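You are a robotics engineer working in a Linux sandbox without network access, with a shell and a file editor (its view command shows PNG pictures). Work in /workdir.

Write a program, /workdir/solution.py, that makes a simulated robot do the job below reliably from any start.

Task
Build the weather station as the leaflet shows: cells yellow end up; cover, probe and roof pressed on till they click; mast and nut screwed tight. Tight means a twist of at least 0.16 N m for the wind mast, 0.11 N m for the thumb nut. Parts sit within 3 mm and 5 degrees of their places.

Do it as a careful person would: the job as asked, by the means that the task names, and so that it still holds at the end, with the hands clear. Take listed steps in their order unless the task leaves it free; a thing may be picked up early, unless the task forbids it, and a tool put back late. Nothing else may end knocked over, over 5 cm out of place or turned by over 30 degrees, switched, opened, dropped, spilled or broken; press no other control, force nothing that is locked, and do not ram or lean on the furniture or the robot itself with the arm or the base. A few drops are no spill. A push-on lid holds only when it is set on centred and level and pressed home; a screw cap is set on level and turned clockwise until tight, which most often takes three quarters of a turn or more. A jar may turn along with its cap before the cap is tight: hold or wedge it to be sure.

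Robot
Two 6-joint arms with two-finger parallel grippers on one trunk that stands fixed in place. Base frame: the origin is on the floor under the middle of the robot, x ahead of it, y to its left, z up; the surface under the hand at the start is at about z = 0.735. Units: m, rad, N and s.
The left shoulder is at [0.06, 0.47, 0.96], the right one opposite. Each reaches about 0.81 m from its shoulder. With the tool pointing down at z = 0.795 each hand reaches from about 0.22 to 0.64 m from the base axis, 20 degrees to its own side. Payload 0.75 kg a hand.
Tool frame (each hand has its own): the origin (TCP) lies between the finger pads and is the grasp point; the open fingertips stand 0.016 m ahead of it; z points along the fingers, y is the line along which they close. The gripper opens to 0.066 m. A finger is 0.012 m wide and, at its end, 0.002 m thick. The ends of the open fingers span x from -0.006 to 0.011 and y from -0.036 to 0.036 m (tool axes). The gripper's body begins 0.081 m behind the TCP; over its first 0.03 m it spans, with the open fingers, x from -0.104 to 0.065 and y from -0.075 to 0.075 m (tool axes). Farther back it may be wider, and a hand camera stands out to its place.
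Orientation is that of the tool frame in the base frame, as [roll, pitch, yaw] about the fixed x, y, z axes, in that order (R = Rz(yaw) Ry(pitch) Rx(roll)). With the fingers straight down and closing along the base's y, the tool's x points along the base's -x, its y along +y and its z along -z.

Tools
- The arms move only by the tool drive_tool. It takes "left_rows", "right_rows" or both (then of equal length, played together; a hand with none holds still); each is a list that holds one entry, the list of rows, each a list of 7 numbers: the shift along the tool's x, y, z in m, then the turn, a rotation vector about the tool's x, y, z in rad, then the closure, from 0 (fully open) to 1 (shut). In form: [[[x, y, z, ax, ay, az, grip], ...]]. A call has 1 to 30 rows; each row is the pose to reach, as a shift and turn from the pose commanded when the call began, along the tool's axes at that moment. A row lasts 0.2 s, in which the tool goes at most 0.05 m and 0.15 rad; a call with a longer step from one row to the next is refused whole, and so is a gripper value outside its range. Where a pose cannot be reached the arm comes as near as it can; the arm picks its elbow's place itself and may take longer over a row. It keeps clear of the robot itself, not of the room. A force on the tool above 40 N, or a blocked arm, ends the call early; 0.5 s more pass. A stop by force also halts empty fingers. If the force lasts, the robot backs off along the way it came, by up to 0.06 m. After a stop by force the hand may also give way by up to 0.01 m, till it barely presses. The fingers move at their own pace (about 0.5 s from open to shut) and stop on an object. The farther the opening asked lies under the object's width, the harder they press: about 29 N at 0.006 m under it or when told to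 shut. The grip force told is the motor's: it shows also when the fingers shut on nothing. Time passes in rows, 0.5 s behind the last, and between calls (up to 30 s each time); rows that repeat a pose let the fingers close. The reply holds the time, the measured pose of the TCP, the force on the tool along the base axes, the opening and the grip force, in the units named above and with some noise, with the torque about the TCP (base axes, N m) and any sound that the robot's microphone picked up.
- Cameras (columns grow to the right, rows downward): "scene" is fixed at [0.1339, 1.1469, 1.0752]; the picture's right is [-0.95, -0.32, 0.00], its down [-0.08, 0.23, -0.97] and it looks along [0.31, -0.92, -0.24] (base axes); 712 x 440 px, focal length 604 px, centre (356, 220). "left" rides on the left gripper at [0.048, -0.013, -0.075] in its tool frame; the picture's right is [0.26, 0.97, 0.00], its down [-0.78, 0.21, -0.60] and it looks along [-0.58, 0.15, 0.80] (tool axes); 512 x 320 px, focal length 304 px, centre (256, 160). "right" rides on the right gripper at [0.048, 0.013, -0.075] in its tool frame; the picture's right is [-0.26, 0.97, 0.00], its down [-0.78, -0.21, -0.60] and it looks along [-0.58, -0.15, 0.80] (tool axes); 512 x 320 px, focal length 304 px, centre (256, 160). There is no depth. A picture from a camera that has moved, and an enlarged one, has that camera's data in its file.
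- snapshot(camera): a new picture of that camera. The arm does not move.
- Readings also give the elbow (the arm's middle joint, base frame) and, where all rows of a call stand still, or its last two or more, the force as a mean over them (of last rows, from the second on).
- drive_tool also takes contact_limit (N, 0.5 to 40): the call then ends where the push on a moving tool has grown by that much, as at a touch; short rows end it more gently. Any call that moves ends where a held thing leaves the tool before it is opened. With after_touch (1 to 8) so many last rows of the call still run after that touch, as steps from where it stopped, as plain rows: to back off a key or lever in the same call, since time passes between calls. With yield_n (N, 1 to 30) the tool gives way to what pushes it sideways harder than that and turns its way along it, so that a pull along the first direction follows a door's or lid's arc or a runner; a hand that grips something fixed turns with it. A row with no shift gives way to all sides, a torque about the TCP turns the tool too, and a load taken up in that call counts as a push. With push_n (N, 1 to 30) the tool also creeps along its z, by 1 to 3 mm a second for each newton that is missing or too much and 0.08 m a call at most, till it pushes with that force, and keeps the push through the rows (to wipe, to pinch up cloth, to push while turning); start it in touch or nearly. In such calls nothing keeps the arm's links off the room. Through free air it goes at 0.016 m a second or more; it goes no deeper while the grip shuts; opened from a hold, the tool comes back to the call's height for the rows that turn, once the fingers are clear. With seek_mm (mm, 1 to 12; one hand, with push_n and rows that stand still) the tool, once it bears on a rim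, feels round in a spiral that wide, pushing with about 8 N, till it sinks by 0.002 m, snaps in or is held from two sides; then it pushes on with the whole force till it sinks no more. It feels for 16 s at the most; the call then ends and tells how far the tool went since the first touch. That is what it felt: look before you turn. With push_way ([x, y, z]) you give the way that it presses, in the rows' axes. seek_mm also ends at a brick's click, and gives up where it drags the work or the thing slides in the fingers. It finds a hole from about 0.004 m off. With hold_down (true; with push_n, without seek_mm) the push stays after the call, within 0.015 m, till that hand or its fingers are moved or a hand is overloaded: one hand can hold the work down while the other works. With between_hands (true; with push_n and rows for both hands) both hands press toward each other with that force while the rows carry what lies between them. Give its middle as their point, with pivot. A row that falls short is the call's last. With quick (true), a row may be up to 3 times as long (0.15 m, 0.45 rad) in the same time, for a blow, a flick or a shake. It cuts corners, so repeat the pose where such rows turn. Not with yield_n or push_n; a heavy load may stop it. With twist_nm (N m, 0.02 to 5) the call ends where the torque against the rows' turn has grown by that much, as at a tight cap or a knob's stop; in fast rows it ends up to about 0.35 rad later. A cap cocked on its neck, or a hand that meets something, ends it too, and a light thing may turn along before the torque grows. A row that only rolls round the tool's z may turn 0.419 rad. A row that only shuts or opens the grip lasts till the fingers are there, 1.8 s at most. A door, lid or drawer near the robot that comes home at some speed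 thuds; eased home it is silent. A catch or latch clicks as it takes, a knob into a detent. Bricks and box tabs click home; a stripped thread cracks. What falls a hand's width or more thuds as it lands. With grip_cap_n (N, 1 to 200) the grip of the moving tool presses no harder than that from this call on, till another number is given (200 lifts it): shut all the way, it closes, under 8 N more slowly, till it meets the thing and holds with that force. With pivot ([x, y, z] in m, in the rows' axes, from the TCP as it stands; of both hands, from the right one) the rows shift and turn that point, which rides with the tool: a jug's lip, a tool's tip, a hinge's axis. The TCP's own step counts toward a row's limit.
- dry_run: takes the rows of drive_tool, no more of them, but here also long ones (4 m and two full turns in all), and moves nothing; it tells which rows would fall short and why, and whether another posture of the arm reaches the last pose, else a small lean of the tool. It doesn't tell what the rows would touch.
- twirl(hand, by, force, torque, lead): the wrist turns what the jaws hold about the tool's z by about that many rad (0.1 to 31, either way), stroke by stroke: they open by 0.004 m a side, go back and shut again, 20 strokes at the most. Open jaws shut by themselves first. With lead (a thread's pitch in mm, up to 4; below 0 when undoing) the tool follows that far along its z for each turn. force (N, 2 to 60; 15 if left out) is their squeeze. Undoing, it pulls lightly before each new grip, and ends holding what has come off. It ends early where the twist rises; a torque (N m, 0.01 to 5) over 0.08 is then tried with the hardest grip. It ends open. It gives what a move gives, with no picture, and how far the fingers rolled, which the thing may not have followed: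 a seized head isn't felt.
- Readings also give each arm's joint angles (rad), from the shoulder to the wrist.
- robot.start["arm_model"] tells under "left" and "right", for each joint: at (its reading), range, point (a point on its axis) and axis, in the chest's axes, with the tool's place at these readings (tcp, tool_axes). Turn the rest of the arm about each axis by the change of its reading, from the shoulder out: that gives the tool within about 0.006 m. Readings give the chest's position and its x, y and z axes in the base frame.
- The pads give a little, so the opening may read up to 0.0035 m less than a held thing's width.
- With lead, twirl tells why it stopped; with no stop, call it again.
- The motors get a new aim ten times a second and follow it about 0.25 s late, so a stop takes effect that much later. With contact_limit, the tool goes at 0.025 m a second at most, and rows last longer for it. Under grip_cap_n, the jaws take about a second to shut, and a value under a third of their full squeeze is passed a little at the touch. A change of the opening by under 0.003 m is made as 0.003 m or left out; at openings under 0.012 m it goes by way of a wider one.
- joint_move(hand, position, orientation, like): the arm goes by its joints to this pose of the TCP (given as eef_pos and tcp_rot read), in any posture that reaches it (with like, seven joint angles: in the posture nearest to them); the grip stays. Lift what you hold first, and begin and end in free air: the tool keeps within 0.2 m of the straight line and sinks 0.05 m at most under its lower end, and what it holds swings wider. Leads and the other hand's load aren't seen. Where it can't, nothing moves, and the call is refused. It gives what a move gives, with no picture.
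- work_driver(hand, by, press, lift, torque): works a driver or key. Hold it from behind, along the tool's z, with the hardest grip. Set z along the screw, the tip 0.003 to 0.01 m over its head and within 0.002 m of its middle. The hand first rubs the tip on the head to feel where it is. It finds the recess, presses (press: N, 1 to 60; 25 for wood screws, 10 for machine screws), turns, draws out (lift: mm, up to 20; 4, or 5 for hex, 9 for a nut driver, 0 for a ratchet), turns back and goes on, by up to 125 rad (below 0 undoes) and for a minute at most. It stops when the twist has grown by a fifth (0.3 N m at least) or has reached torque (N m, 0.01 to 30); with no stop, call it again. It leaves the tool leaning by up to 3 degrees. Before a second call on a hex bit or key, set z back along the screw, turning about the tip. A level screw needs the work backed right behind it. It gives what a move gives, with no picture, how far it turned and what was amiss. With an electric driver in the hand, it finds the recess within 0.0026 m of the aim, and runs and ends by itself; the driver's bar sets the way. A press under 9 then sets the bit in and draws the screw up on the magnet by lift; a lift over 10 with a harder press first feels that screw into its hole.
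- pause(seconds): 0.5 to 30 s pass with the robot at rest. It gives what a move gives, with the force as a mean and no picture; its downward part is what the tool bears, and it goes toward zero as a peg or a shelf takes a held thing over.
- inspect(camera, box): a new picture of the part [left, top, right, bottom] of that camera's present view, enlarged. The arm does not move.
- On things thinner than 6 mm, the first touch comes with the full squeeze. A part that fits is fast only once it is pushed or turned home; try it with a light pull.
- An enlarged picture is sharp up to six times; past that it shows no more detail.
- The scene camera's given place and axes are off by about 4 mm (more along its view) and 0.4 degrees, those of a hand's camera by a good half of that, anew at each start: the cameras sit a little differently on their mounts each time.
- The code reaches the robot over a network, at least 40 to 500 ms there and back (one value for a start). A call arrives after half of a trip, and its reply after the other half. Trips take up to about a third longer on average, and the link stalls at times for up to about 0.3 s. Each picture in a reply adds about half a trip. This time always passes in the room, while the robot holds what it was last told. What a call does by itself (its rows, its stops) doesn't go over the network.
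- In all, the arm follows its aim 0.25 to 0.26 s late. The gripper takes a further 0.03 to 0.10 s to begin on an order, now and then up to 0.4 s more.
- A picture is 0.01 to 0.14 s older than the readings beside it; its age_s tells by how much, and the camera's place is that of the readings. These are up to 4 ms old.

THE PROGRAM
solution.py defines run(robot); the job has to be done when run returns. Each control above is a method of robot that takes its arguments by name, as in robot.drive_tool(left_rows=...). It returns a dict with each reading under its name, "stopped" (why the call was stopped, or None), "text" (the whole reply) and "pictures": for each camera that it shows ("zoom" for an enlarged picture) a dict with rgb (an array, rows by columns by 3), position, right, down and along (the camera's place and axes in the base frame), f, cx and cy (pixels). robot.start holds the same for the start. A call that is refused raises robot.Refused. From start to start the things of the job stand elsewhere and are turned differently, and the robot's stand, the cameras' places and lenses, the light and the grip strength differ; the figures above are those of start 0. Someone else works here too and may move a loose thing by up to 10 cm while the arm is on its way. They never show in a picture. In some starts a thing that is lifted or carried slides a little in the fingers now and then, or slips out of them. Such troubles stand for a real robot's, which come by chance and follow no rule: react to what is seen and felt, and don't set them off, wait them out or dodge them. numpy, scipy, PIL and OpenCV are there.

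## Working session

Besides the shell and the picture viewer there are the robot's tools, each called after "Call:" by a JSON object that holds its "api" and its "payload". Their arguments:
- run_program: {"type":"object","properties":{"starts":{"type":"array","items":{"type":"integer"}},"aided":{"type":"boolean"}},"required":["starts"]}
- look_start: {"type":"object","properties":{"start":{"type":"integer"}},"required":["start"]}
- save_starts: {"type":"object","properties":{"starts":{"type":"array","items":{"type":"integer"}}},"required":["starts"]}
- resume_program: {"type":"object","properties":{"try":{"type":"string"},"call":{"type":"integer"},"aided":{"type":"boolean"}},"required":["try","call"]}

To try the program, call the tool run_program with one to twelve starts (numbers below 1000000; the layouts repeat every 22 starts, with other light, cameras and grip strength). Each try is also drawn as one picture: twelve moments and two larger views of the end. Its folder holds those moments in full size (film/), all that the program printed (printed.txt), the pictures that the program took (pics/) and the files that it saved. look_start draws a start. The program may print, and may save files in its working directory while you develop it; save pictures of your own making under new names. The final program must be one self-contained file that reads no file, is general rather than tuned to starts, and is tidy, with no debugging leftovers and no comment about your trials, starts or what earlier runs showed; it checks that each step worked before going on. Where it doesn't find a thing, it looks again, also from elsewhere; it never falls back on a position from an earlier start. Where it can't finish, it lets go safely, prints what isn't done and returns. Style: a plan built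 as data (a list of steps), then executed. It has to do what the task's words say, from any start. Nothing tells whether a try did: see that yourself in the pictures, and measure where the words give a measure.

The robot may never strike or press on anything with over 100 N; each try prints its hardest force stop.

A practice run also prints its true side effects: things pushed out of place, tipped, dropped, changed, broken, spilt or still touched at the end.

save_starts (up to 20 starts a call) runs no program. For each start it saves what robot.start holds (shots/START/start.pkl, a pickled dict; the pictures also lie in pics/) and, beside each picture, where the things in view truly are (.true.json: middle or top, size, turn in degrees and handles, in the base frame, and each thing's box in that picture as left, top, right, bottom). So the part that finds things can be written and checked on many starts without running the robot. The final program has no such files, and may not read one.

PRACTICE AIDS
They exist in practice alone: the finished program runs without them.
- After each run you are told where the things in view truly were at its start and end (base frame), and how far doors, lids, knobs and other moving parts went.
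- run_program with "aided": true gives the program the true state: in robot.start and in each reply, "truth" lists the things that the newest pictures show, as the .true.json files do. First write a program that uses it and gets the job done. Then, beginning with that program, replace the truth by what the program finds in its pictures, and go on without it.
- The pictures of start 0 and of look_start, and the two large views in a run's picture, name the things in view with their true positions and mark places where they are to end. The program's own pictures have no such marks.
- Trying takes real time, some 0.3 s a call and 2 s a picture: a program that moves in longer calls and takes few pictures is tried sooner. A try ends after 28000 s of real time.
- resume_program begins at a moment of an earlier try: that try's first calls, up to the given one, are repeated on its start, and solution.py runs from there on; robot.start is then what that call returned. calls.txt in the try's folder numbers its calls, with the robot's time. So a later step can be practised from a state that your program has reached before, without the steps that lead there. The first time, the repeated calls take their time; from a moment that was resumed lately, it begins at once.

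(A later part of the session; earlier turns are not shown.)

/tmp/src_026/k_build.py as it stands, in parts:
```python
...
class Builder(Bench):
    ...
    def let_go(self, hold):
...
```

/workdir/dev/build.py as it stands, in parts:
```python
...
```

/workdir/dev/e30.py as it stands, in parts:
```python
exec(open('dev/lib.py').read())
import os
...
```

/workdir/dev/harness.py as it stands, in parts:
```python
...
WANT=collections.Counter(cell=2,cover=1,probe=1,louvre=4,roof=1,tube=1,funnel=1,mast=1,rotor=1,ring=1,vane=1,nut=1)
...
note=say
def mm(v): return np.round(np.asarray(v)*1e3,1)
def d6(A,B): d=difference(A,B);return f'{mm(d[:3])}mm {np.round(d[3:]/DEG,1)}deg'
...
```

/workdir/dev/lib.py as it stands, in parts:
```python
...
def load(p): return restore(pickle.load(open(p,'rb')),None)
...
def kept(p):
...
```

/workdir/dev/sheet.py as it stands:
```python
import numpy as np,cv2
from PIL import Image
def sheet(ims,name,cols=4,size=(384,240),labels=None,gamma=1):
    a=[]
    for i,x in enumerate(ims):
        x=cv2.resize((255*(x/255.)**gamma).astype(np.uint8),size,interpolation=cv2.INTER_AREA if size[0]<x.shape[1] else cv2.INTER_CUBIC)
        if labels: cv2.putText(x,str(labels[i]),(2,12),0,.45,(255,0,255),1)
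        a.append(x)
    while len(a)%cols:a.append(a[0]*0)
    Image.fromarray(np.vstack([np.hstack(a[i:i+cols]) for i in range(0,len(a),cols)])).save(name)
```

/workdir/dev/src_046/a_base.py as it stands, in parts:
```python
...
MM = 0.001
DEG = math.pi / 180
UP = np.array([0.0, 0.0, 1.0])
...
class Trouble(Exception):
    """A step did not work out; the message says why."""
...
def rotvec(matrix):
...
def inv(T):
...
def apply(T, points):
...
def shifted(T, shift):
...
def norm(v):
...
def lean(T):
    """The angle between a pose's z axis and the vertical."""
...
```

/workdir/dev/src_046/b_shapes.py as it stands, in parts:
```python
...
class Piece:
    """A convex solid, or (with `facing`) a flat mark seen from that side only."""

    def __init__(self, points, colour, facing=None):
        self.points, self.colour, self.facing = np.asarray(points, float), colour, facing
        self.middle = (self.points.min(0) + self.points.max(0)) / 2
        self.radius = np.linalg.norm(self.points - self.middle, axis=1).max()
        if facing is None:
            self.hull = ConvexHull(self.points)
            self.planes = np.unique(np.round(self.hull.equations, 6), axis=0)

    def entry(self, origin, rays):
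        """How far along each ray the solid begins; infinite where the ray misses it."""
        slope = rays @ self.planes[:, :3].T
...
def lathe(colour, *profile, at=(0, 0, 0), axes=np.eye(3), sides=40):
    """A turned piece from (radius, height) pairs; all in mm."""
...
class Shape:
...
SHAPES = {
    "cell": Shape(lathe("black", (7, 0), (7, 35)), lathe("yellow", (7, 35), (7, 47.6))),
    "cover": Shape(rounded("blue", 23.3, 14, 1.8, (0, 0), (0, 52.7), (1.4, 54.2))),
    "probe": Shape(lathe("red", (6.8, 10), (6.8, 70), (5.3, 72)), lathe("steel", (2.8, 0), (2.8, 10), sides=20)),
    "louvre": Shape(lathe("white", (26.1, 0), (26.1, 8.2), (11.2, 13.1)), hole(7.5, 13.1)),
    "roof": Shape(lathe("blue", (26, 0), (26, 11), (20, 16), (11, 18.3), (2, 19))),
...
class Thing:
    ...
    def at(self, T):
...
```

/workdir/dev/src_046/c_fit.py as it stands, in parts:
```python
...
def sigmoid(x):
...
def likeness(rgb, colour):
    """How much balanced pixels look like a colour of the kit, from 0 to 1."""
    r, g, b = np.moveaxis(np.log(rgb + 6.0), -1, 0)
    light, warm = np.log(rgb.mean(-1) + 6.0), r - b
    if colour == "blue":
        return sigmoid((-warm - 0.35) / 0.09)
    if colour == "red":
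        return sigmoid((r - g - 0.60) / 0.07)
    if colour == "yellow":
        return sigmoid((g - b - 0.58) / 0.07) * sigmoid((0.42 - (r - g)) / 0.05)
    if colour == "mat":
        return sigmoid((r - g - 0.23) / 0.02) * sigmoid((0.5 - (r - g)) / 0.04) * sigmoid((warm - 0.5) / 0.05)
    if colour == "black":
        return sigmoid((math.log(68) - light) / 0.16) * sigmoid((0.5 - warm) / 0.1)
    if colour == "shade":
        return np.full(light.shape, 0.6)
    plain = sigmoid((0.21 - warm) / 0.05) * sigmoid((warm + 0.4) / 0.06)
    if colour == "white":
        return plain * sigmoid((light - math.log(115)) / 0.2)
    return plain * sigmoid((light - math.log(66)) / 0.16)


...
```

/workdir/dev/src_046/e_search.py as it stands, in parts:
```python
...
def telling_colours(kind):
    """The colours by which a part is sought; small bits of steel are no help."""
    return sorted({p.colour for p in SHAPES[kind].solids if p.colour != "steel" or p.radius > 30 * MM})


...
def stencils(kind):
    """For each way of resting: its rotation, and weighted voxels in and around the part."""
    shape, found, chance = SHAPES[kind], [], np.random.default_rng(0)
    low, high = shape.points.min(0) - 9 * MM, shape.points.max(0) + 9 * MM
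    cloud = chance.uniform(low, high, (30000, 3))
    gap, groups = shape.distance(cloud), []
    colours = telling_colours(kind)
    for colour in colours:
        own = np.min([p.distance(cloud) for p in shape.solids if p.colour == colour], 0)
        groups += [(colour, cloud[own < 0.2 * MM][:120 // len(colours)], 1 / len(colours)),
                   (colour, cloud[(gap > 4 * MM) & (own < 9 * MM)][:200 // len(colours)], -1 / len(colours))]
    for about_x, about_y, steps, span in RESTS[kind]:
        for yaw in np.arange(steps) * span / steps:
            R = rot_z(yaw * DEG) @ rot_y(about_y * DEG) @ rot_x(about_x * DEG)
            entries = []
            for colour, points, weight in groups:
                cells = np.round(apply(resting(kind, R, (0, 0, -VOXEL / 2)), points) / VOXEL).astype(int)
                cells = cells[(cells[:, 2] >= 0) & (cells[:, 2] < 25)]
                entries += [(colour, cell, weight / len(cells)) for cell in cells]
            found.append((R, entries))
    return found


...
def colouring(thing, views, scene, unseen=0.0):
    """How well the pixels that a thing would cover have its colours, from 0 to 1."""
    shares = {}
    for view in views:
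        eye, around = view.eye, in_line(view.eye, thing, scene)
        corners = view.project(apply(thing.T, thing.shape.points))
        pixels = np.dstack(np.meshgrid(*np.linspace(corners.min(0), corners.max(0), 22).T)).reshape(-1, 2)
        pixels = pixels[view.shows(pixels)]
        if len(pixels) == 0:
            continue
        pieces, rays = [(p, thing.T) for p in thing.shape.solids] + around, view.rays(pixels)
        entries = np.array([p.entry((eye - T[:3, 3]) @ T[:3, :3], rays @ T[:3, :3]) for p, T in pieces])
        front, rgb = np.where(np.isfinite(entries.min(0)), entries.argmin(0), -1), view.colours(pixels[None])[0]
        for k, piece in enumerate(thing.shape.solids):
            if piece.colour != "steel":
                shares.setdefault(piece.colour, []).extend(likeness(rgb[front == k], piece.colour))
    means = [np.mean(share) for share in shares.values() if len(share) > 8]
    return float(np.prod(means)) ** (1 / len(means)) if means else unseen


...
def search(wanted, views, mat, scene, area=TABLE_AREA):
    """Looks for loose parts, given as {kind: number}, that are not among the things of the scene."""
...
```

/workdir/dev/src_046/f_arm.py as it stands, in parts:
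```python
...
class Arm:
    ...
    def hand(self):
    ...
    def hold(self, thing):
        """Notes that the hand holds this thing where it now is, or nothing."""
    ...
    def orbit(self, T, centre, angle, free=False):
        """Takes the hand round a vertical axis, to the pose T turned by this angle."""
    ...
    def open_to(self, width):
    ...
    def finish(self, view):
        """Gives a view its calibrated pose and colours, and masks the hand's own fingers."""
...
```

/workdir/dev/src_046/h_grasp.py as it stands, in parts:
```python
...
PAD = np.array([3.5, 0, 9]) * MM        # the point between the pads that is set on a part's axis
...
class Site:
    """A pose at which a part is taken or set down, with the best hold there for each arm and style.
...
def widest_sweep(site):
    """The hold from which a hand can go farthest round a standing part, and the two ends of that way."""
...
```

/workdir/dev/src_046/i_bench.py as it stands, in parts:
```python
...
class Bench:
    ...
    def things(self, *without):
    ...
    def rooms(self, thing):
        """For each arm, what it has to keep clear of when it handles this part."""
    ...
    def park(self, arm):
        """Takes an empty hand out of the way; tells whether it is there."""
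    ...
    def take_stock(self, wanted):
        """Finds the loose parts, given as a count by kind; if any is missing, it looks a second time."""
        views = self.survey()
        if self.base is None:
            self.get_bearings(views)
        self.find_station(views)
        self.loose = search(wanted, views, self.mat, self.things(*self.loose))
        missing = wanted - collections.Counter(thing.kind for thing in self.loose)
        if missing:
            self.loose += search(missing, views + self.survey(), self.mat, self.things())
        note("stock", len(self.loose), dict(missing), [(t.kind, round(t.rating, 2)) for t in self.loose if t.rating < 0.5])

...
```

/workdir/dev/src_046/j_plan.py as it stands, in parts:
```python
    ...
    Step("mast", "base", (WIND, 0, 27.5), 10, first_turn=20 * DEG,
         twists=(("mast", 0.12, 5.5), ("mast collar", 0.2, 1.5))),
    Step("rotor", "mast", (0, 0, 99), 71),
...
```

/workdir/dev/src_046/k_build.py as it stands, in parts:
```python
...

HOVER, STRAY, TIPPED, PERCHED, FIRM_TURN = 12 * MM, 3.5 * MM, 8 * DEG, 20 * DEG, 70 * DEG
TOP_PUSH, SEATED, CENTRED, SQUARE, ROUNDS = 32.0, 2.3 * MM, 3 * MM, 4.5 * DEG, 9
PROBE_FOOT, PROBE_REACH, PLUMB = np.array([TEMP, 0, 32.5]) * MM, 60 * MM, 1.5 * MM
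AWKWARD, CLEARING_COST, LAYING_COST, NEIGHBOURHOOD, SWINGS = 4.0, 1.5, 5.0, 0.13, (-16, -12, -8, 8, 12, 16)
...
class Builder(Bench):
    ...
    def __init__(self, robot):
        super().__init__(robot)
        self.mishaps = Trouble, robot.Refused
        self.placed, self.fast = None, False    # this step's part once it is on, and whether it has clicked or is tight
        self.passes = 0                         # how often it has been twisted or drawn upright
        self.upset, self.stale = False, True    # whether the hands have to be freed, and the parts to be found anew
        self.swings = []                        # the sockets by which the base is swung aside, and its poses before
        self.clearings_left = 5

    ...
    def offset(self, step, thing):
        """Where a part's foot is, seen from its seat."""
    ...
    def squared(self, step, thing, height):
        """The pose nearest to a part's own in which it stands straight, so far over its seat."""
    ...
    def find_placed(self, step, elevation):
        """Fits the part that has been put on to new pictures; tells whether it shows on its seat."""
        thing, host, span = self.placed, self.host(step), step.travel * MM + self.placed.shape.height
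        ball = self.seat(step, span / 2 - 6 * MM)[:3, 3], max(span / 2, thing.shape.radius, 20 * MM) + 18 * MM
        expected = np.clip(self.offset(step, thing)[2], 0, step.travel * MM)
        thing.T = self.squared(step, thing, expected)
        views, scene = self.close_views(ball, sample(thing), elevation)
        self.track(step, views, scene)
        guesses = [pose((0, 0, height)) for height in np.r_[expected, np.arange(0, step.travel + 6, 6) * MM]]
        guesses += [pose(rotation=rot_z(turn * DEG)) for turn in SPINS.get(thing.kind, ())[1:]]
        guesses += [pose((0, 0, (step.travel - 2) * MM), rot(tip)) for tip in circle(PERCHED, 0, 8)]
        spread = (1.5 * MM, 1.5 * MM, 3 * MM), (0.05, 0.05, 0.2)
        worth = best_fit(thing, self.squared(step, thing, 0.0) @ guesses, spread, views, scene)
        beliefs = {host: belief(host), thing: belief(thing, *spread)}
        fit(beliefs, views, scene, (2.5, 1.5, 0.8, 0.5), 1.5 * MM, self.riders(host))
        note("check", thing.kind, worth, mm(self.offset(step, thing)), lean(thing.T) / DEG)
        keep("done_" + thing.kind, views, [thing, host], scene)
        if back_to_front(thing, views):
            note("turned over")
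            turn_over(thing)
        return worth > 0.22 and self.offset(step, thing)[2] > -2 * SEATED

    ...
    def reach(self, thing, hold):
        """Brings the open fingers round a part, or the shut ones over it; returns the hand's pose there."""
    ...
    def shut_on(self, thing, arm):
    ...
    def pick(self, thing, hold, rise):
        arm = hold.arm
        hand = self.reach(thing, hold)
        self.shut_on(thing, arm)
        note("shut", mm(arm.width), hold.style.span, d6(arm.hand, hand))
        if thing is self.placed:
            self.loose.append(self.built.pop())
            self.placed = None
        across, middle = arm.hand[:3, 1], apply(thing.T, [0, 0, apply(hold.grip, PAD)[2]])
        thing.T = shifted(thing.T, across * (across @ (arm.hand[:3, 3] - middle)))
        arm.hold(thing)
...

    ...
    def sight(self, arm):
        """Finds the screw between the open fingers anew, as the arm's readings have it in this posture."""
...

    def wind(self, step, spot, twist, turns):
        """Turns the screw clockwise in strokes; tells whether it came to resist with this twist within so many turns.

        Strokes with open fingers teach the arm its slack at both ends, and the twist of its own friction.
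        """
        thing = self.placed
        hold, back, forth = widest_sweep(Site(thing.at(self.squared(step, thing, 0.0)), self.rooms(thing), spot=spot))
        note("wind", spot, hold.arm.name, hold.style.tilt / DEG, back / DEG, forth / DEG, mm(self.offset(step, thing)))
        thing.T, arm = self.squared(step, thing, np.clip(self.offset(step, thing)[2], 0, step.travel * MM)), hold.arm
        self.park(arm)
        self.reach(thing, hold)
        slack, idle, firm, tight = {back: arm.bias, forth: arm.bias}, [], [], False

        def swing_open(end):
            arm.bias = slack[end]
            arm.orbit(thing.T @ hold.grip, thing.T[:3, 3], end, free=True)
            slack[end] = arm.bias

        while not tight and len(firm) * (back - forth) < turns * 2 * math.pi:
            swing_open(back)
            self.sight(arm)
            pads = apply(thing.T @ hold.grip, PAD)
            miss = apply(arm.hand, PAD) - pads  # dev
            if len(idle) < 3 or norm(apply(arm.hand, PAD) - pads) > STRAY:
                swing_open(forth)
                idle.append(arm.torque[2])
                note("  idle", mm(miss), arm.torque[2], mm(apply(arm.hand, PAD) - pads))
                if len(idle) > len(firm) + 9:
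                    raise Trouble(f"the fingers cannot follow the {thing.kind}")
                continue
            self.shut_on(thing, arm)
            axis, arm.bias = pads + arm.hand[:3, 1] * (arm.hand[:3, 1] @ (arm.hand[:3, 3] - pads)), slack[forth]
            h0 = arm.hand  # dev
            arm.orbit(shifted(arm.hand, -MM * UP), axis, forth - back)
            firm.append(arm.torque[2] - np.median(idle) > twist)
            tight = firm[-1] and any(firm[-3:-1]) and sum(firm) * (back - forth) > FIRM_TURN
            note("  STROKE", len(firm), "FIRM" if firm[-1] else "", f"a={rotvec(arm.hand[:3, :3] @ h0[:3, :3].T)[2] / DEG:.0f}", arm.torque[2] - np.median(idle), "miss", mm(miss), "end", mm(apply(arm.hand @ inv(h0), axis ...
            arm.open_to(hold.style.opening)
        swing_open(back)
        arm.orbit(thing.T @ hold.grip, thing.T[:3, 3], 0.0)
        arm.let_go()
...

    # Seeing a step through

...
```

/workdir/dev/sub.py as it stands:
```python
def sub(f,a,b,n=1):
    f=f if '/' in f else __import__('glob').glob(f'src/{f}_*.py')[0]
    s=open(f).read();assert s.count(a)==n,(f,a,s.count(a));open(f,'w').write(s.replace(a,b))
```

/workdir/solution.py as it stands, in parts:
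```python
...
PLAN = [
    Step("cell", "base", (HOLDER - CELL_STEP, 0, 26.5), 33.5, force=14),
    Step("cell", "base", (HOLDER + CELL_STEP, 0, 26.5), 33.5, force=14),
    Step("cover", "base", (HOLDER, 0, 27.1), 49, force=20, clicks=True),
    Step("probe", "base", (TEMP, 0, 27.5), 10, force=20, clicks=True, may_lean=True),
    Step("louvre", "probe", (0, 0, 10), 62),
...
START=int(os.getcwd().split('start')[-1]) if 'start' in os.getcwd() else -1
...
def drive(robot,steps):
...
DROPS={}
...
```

```bash
cd /workdir; grep -n "\.colour\b" src/*.py; cat > /tmp/ed.py <<'EOF'
exec(open('dev/sub.py').read())
sub('b','''    """A convex solid, or (with `facing`) a flat mark seen from that side only."""

    def __init__(self, points, colour, facing=None):
        self.points, self.colour, self.facing = np.asarray(points, float), colour, facing
''','''    """A convex solid, or (with `facing`) a flat mark seen from that side only.  Its finish ends with its colour."""

    def __init__(self, points, finish, facing=None):
        self.points, self.facing = np.asarray(points, float), facing
        self.finish, self.colour = finish, finish.split()[-1]
''')
sub('b','''"cell": Shape(lathe("black",''','''"cell": Shape(lathe("glossy black",''')
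sub('c','''    if colour == "shade":
''','''    if colour == "glossy black":
        return sigmoid((math.log(150) - light - 0.9 * np.abs(warm)) / 0.14) * sigmoid((0.55 - warm) / 0.07)
    if colour == "shade":
''')
sub('e','''    return sorted({p.colour for p in SHAPES[kind].solids if''','''    return sorted({p.finish for p in SHAPES[kind].solids if''')
sub('e','''for p in shape.solids if p.colour == colour], 0)''','''for p in shape.solids if p.finish == colour], 0)''')
sub('e','''shares.setdefault(piece.colour, []).extend(likeness(rgb[front == k], piece.colour))''','''shares.setdefault(piece.finish, []).extend(likeness(rgb[front == k], piece.finish))''')
sub('i','''        self.loose = search(wanted, views, self.mat, self.things(*self.loose))
''','''        self.loose = search(wanted, views, self.mat, self.things(*self.loose)) if wanted else []
''')
sub('k','''        hand = self.reach(thing, hold)
        self.shut_on(thing, arm)
        note("shut", mm(arm.width), hold.style.span, d6(arm.hand, hand))
        if thing is self.placed:
            self.loose.append(self.built.pop())
            self.placed = None
''','''        self.reach(thing, hold)
        if thing is self.placed:
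            self.loose.append(self.built.pop())
            self.placed = None
        self.shut_on(thing, arm)
        note("shut", mm(arm.width), hold.style.span, d6(arm.hand, thing.T @ hold.grip))
''')
sub('k','''return worth > 0.22 and''','''return worth > 0.32 and''')
EOF
python3 /tmp/ed.py; export OMP_NUM_THREADS=1 OPENBLAS_NUM_THREADS=1; cat > dev/e31.py <<'EOF'
# rerun the search on all kept surveys; compare with what was found
exec(open('dev/lib.py').read())
import os
for p in sys.argv[1:]:
    c=p.replace('survey','ck')
    if not os.path.exists(c):continue
    b=load(c);V,_,_=kept(p);want=WANT-collections.Counter(t.kind for t in b.built)
    if 'start80' in p and len(b.built)>1: b.built.pop();want['cell']=1
    if not want['cell']:continue
    F=search(want,V,b.mat,b.things(*b.loose))
    print(p,len(F),sum(want.values()),[(t.kind,round(float(t.rating),2),mm(t.middle).round().tolist(),round(lean(t.T)/DEG)) for t in F if t.kind=='cell' or min([norm(t.middle-o.middle) for o in b.loose if o.kind==t.kind]+[1])>.004],flush=True)
EOF
(python3 dev/e31.py runs/046_start80/survey*.pkl > /tmp/a.txt & python3 dev/e31.py runs/04[46]_start{7*,97}/survey*.pkl > /tmp/b.txt; wait); cat /tmp/a.txt /tmp/b.txt
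```

```text
src/b_shapes.py:9:        self.points, self.colour, self.facing = np.asarray(points, float), colour, facing
src/c_fit.py:136:    colours = np.array([p.colour for p in shape.pieces])[numbers]
src/c_fit.py:142:        visible &= (entry > depth - 1.5 * MM) & ~(np.isfinite(entry) & (colours == piece.colour))
src/c_fit.py:183:    colours = np.array([p.colour for p in thing.shape.pieces])[numbers]
src/e_search.py:29:    return sorted({p.colour for p in SHAPES[kind].solids if p.colour != "steel" or p.radius > 30 * MM})
src/e_search.py:64:        own = np.min([p.distance(cloud) for p in shape.solids if p.colour == colour], 0)
src/e_search.py:176:            if piece.colour != "steel":
src/e_search.py:177:                shares.setdefault(piece.colour, []).extend(likeness(rgb[front == k], piece.colour))
runs/046_start80/survey1038.pkl 15 15 [('cell', 0.45, [362.0, 192.0, 742.0], 90)]
runs/046_start80/survey1151.pkl 15 15 [('cell', 0.47, [362.0, 192.0, 742.0], 90)]
runs/046_start80/survey1271.pkl 15 15 [('cell', 0.48, [362.0, 194.0, 741.0], 90)]
runs/046_start80/survey172.pkl 16 16 [('cell', 0.54, [574.0, 261.0, 769.0], 1), ('cell', 0.47, [362.0, 192.0, 742.0], 90)]
runs/046_start80/survey433.pkl 15 15 [('cell', 0.56, [363.0, 193.0, 742.0], 91)]
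runs/046_start80/survey546.pkl 15 15 [('cell', 0.48, [362.0, 192.0, 742.0], 90)]
runs/046_start80/survey735.pkl 15 15 [('cell', 0.55, [363.0, 192.0, 742.0], 90)]
runs/046_start80/survey846.pkl 15 15 [('cell', 0.6, [363.0, 192.0, 742.0], 90)]
runs/044_start75/survey191.pkl 16 16 [('cell', 0.54, [570.0, 557.0, 761.0], 1), ('cell', 0.52, [596.0, 364.0, 770.0], 1)]
runs/044_start75/survey319.pkl 16 16 [('cell', 0.49, [599.0, 364.0, 769.0], 2), ('cell', 0.49, [570.0, 557.0, 760.0], 1)]
runs/046_start70/survey193.pkl 16 16 [('cell', 0.63, [587.0, 408.0, 769.0], 1), ('cell', 0.61, [485.0, 274.0, 769.0], 1)]
runs/046_start70/survey320.pkl 16 16 [('cell', 0.64, [588.0, 408.0, 769.0], 1), ('cell', 0.62, [486.0, 274.0, 769.0], 1)]
runs/046_start70/survey427.pkl 16 16 [('cell', 0.65, [588.0, 407.0, 769.0], 1), ('cell', 0.57, [486.0, 273.0, 769.0], 1)]
runs/046_start74/survey191.pkl 16 16 [('cell', 0.59, [591.0, 399.0, 769.0], 1), ('cell', 0.53, [432.0, 254.0, 769.0], 0)]
runs/046_start74/survey315.pkl 16 16 [('cell', 0.59, [591.0, 399.0, 769.0], 1), ('cell', 0.54, [431.0, 254.0, 769.0], 1)]
runs/046_start74/survey413.pkl 16 16 [('cell', 0.57, [593.0, 399.0, 769.0], 1), ('cell', 0.54, [434.0, 254.0, 769.0], 0)]
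runs/046_start97/survey192.pkl 16 16 [('cell', 0.43, [596.0, 364.0, 768.0], 2), ('cell', 0.37, [570.0, 557.0, 760.0], 1)]
runs/046_start97/survey315.pkl 16 16 [('cell', 0.44, [598.0, 365.0, 769.0], 3), ('cell', 0.39, [570.0, 557.0, 760.0], 2)]
runs/046_start97/survey417.pkl 16 16 [('cell', 0.47, [598.0, 364.0, 768.0], 3), ('cell', 0.38, [570.0, 557.0, 760.0], 2)]
```

```bash
cd /workdir; cat > /tmp/ed.py <<'EOF'
exec(open('dev/sub.py').read())
s=open('src/k_build.py').read()
a=s.index('    def wind(self');b=s.index('    # Seeing a step through')
new='''    def wind(self, step, spot, twist, turns):
        """Turns the screw clockwise in strokes; tells whether it came to resist with this twist within so many turns.

        Strokes with open fingers teach the arm its slack at both ends, and the twist of its own friction.
        After a firm stroke they are kept short, as fingers that slip on a tight screw may roll off it.
        """
        thing = self.placed
        hold, back, forth = widest_sweep(Site(thing.at(self.squared(step, thing, 0.0)), self.rooms(thing), spot=spot))
        note("wind", spot, hold.arm.name, hold.style.tilt / DEG, back / DEG, forth / DEG, mm(self.offset(step, thing)))
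        thing.T, arm = self.squared(step, thing, np.clip(self.offset(step, thing)[2], 0, step.travel * MM)), hold.arm
        self.park(arm)
        self.reach(thing, hold)
        slack, idle, firm, tight = {back: arm.bias, forth: arm.bias}, [], [], False
        angle_left, firm_turn = turns * 2 * math.pi, 0.0

        def swing_open(end):
            arm.bias = slack.get(end, slack[back])
            arm.orbit(thing.T @ hold.grip, thing.T[:3, 3], end, free=True)
            slack[end] = arm.bias

        while not tight and angle_left > 0:
            start = min(back, forth + SHORT_STROKE) if any(firm[-2:]) else back
            swing_open(start)
            self.sight(arm)
            pads = apply(thing.T @ hold.grip, PAD)
            miss = apply(arm.hand, PAD) - pads  # dev
            if len(idle) < 3 or norm(apply(arm.hand, PAD) - pads) > STRAY:
                swing_open(forth)
                idle.append(arm.torque[2])
                note("  idle", mm(miss), arm.torque[2], mm(apply(arm.hand, PAD) - pads))
                if len(idle) > len(firm) + 9:
                    raise Trouble(f"the fingers cannot follow the {thing.kind}")
                continue
            self.shut_on(thing, arm)
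            axis, arm.bias = pads + arm.hand[:3, 1] * (arm.hand[:3, 1] @ (arm.hand[:3, 3] - pads)), slack[forth]
            h0 = arm.hand  # dev
            arm.orbit(shifted(arm.hand, -MM * UP), axis, forth - start)
            firm.append(arm.torque[2] - np.median(idle) > twist)
            angle_left -= start - forth
            firm_turn += firm[-1] * (start - forth)
            tight = firm[-1] and sum(firm[-6:]) >= 3 and firm_turn > FIRM_TURN
            note("  STROKE", len(firm), "FIRM" if firm[-1] else "", f"a={rotvec(arm.hand[:3, :3] @ h0[:3, :3].T)[2] / DEG:.0f}", arm.torque[2] - np.median(idle), "miss", mm(miss), "end", mm(apply(arm.hand @ inv(h0), axis) - axis), mm(arm.width), "at", mm(self.offset(step, thing)))
            arm.open_to(hold.style.opening)
        swing_open(back)
        arm.orbit(thing.T @ hold.grip, thing.T[:3, 3], 0.0)
        arm.let_go()
        return tight

'''
open('src/k_build.py','w').write(s[:a]+new+s[b:])
sub('k','''HOVER, STRAY, TIPPED, PERCHED, FIRM_TURN = 12 * MM, 3.5 * MM, 8 * DEG, 20 * DEG, 70 * DEG
TOP_PUSH, SEATED, CENTRED, SQUARE, ROUNDS = 32.0, 2.3 * MM, 3 * MM, 4.5 * DEG, 9
''','''HOVER, TIPPED, PERCHED = 12 * MM, 8 * DEG, 20 * DEG
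TOP_PUSH, SEATED, CENTRED, SQUARE, ROUNDS = 32.0, 2.3 * MM, 3 * MM, 4.5 * DEG, 12
STRAY, SHORT_STROKE, FIRM_TURN = 3.5 * MM, 50 * DEG, 70 * DEG
''')
sub('j','''("mast collar", 0.2, 1.5)''','''("mast collar", 0.18, 1.5)''')
sub('k','''self.mishaps = Trouble, robot.Refused''','''self.mishaps = Trouble, robot.Refused, np.linalg.LinAlgError''')
EOF
python3 /tmp/ed.py; grep -h "idle" runs/04[46]_*/log.txt | wc -l; grep -h "^wind" runs/04[46]_*/log.txt | wc -l; cat dev/t_parts.py; ls runs | tail -60 | tr '\n' ' '; grep -l "FORCED DROP" runs/*/log.txt
```

```text
214
71
def run(robot): drive(robot,[PLAN[3],PLAN[8]])
040_start2 040_start5 040_start8 040_start9 041_start27 041_start28 041_start29 041_start30 041_start32 041_start33 042_start34 042_start35 042_start36 042_start37 042_start38 042_start39 042_start40 042_start41 043_start48 043_start49 043_start52 043_start53 043_start56 043_start57 043_start58 043_start59 043_start60 043_start61 043_start62 043_start63 044_start66 044_start67 044_start68 044_start69 044_start72 044_start73 044_start75 044_start78 044_start81 044_start82 044_start83 044_start84 045_start0 045_start1 045_start2 045_start66 045_start67 045_start75 046_start100 046_start105 046_start106 046_start70 046_start71 046_start74 046_start76 046_start77 046_start79 046_start80 046_start85 046_start97 runs/040_start0/log.txt
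runs/040_start12/log.txt
runs/040_start15/log.txt
runs/040_start2/log.txt
```

```bash
cd /workdir; grep -h "^TROUBLE" runs/039_*/log.txt runs/04[1346]_*/log.txt | cut -c1-130 | sed -E 's/^TROUBLE [a-z]+ //' | sed -E 's/the (cell|cover|probe|louvre|roof|tube|funnel|mast|rotor|ring|vane|nut)/the X/' | sort | uniq -c | sort -rn; grep -H -iE "thud|left the tool|leaves" runs/039_*/log.txt runs/04[1346]_*/log.txt | cut -c1-220
```

```text
     51 no hand can bring the X to its place
     30 the X is not where it was
     24 the X does not go in
     18 the X is nowhere to be seen
      7 the station is not where it was
      6 the fingers did not get the X
      3 the X does not show in its place
      2 the station's base is nowhere to be seen
      2 the X is not in its place
      1 the left arm was stopped: stopped in row 7 (left hand): the held thing left the tool; the commanded pose is now the m
      1 the left arm fell short: stopped in row 7 (left hand): the held thing left the tool; the commanded pose is now the me
      1 the left arm fell short: stopped in row 7 (left hand): the force on the tool passed its limit at 40 N (the readings a
      1 the left arm fell short: stopped in row 14 (left hand): the force on the tool passed its limit at 40 N (the readings a
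      1 the fingers cannot get at the X
      1 the X does not show in the fingers as it should
runs/039_start24/log.txt:  [670] {} stopped in row 7 (left hand): the held thing left the tool; the commanded pose is now the measured one stopped in row 7 (left hand): the held thing left the tool; the commanded pose is
runs/039_start24/log.txt:TROUBLE mast the left arm was stopped: stopped in row 7 (left hand): the held thing left the tool; the commanded pose is now the measured one
runs/039_start29/log.txt:  [2032] {} None heard: thud
runs/043_start53/log.txt:  [230] {} stopped in row 7 (left hand): the held thing left the tool; the commanded pose is now the measured one stopped in row 7 (left hand): the held thing left the tool; the commanded pose is
runs/043_start53/log.txt:TROUBLE cell the left arm fell short: stopped in row 7 (left hand): the held thing left the tool; the commanded pose is now the measured one
```

```bash
cd /workdir; cat > dev/t_drop.py <<'EOF'
def run(robot):
    DROPS[{88:'cell',89:'cover',90:'probe',91:'louvre',94:'roof',95:'tube',96:'funnel',98:'mast',101:'rotor',102:'ring',103:'vane',104:'nut'}[START]]=1
    drive(robot,PLAN)
EOF
python3 dev/build.py final; python3 dev/lint.py; awk 'length>120' solution.py; rm -rf dev/src_047; cp -r src dev/src_047; python3 dev/build.py dev/t_drop.py
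```

```text
2501 lines
unused ['_', 'run']
unused methods []
unknown attrs []
2654 lines
```

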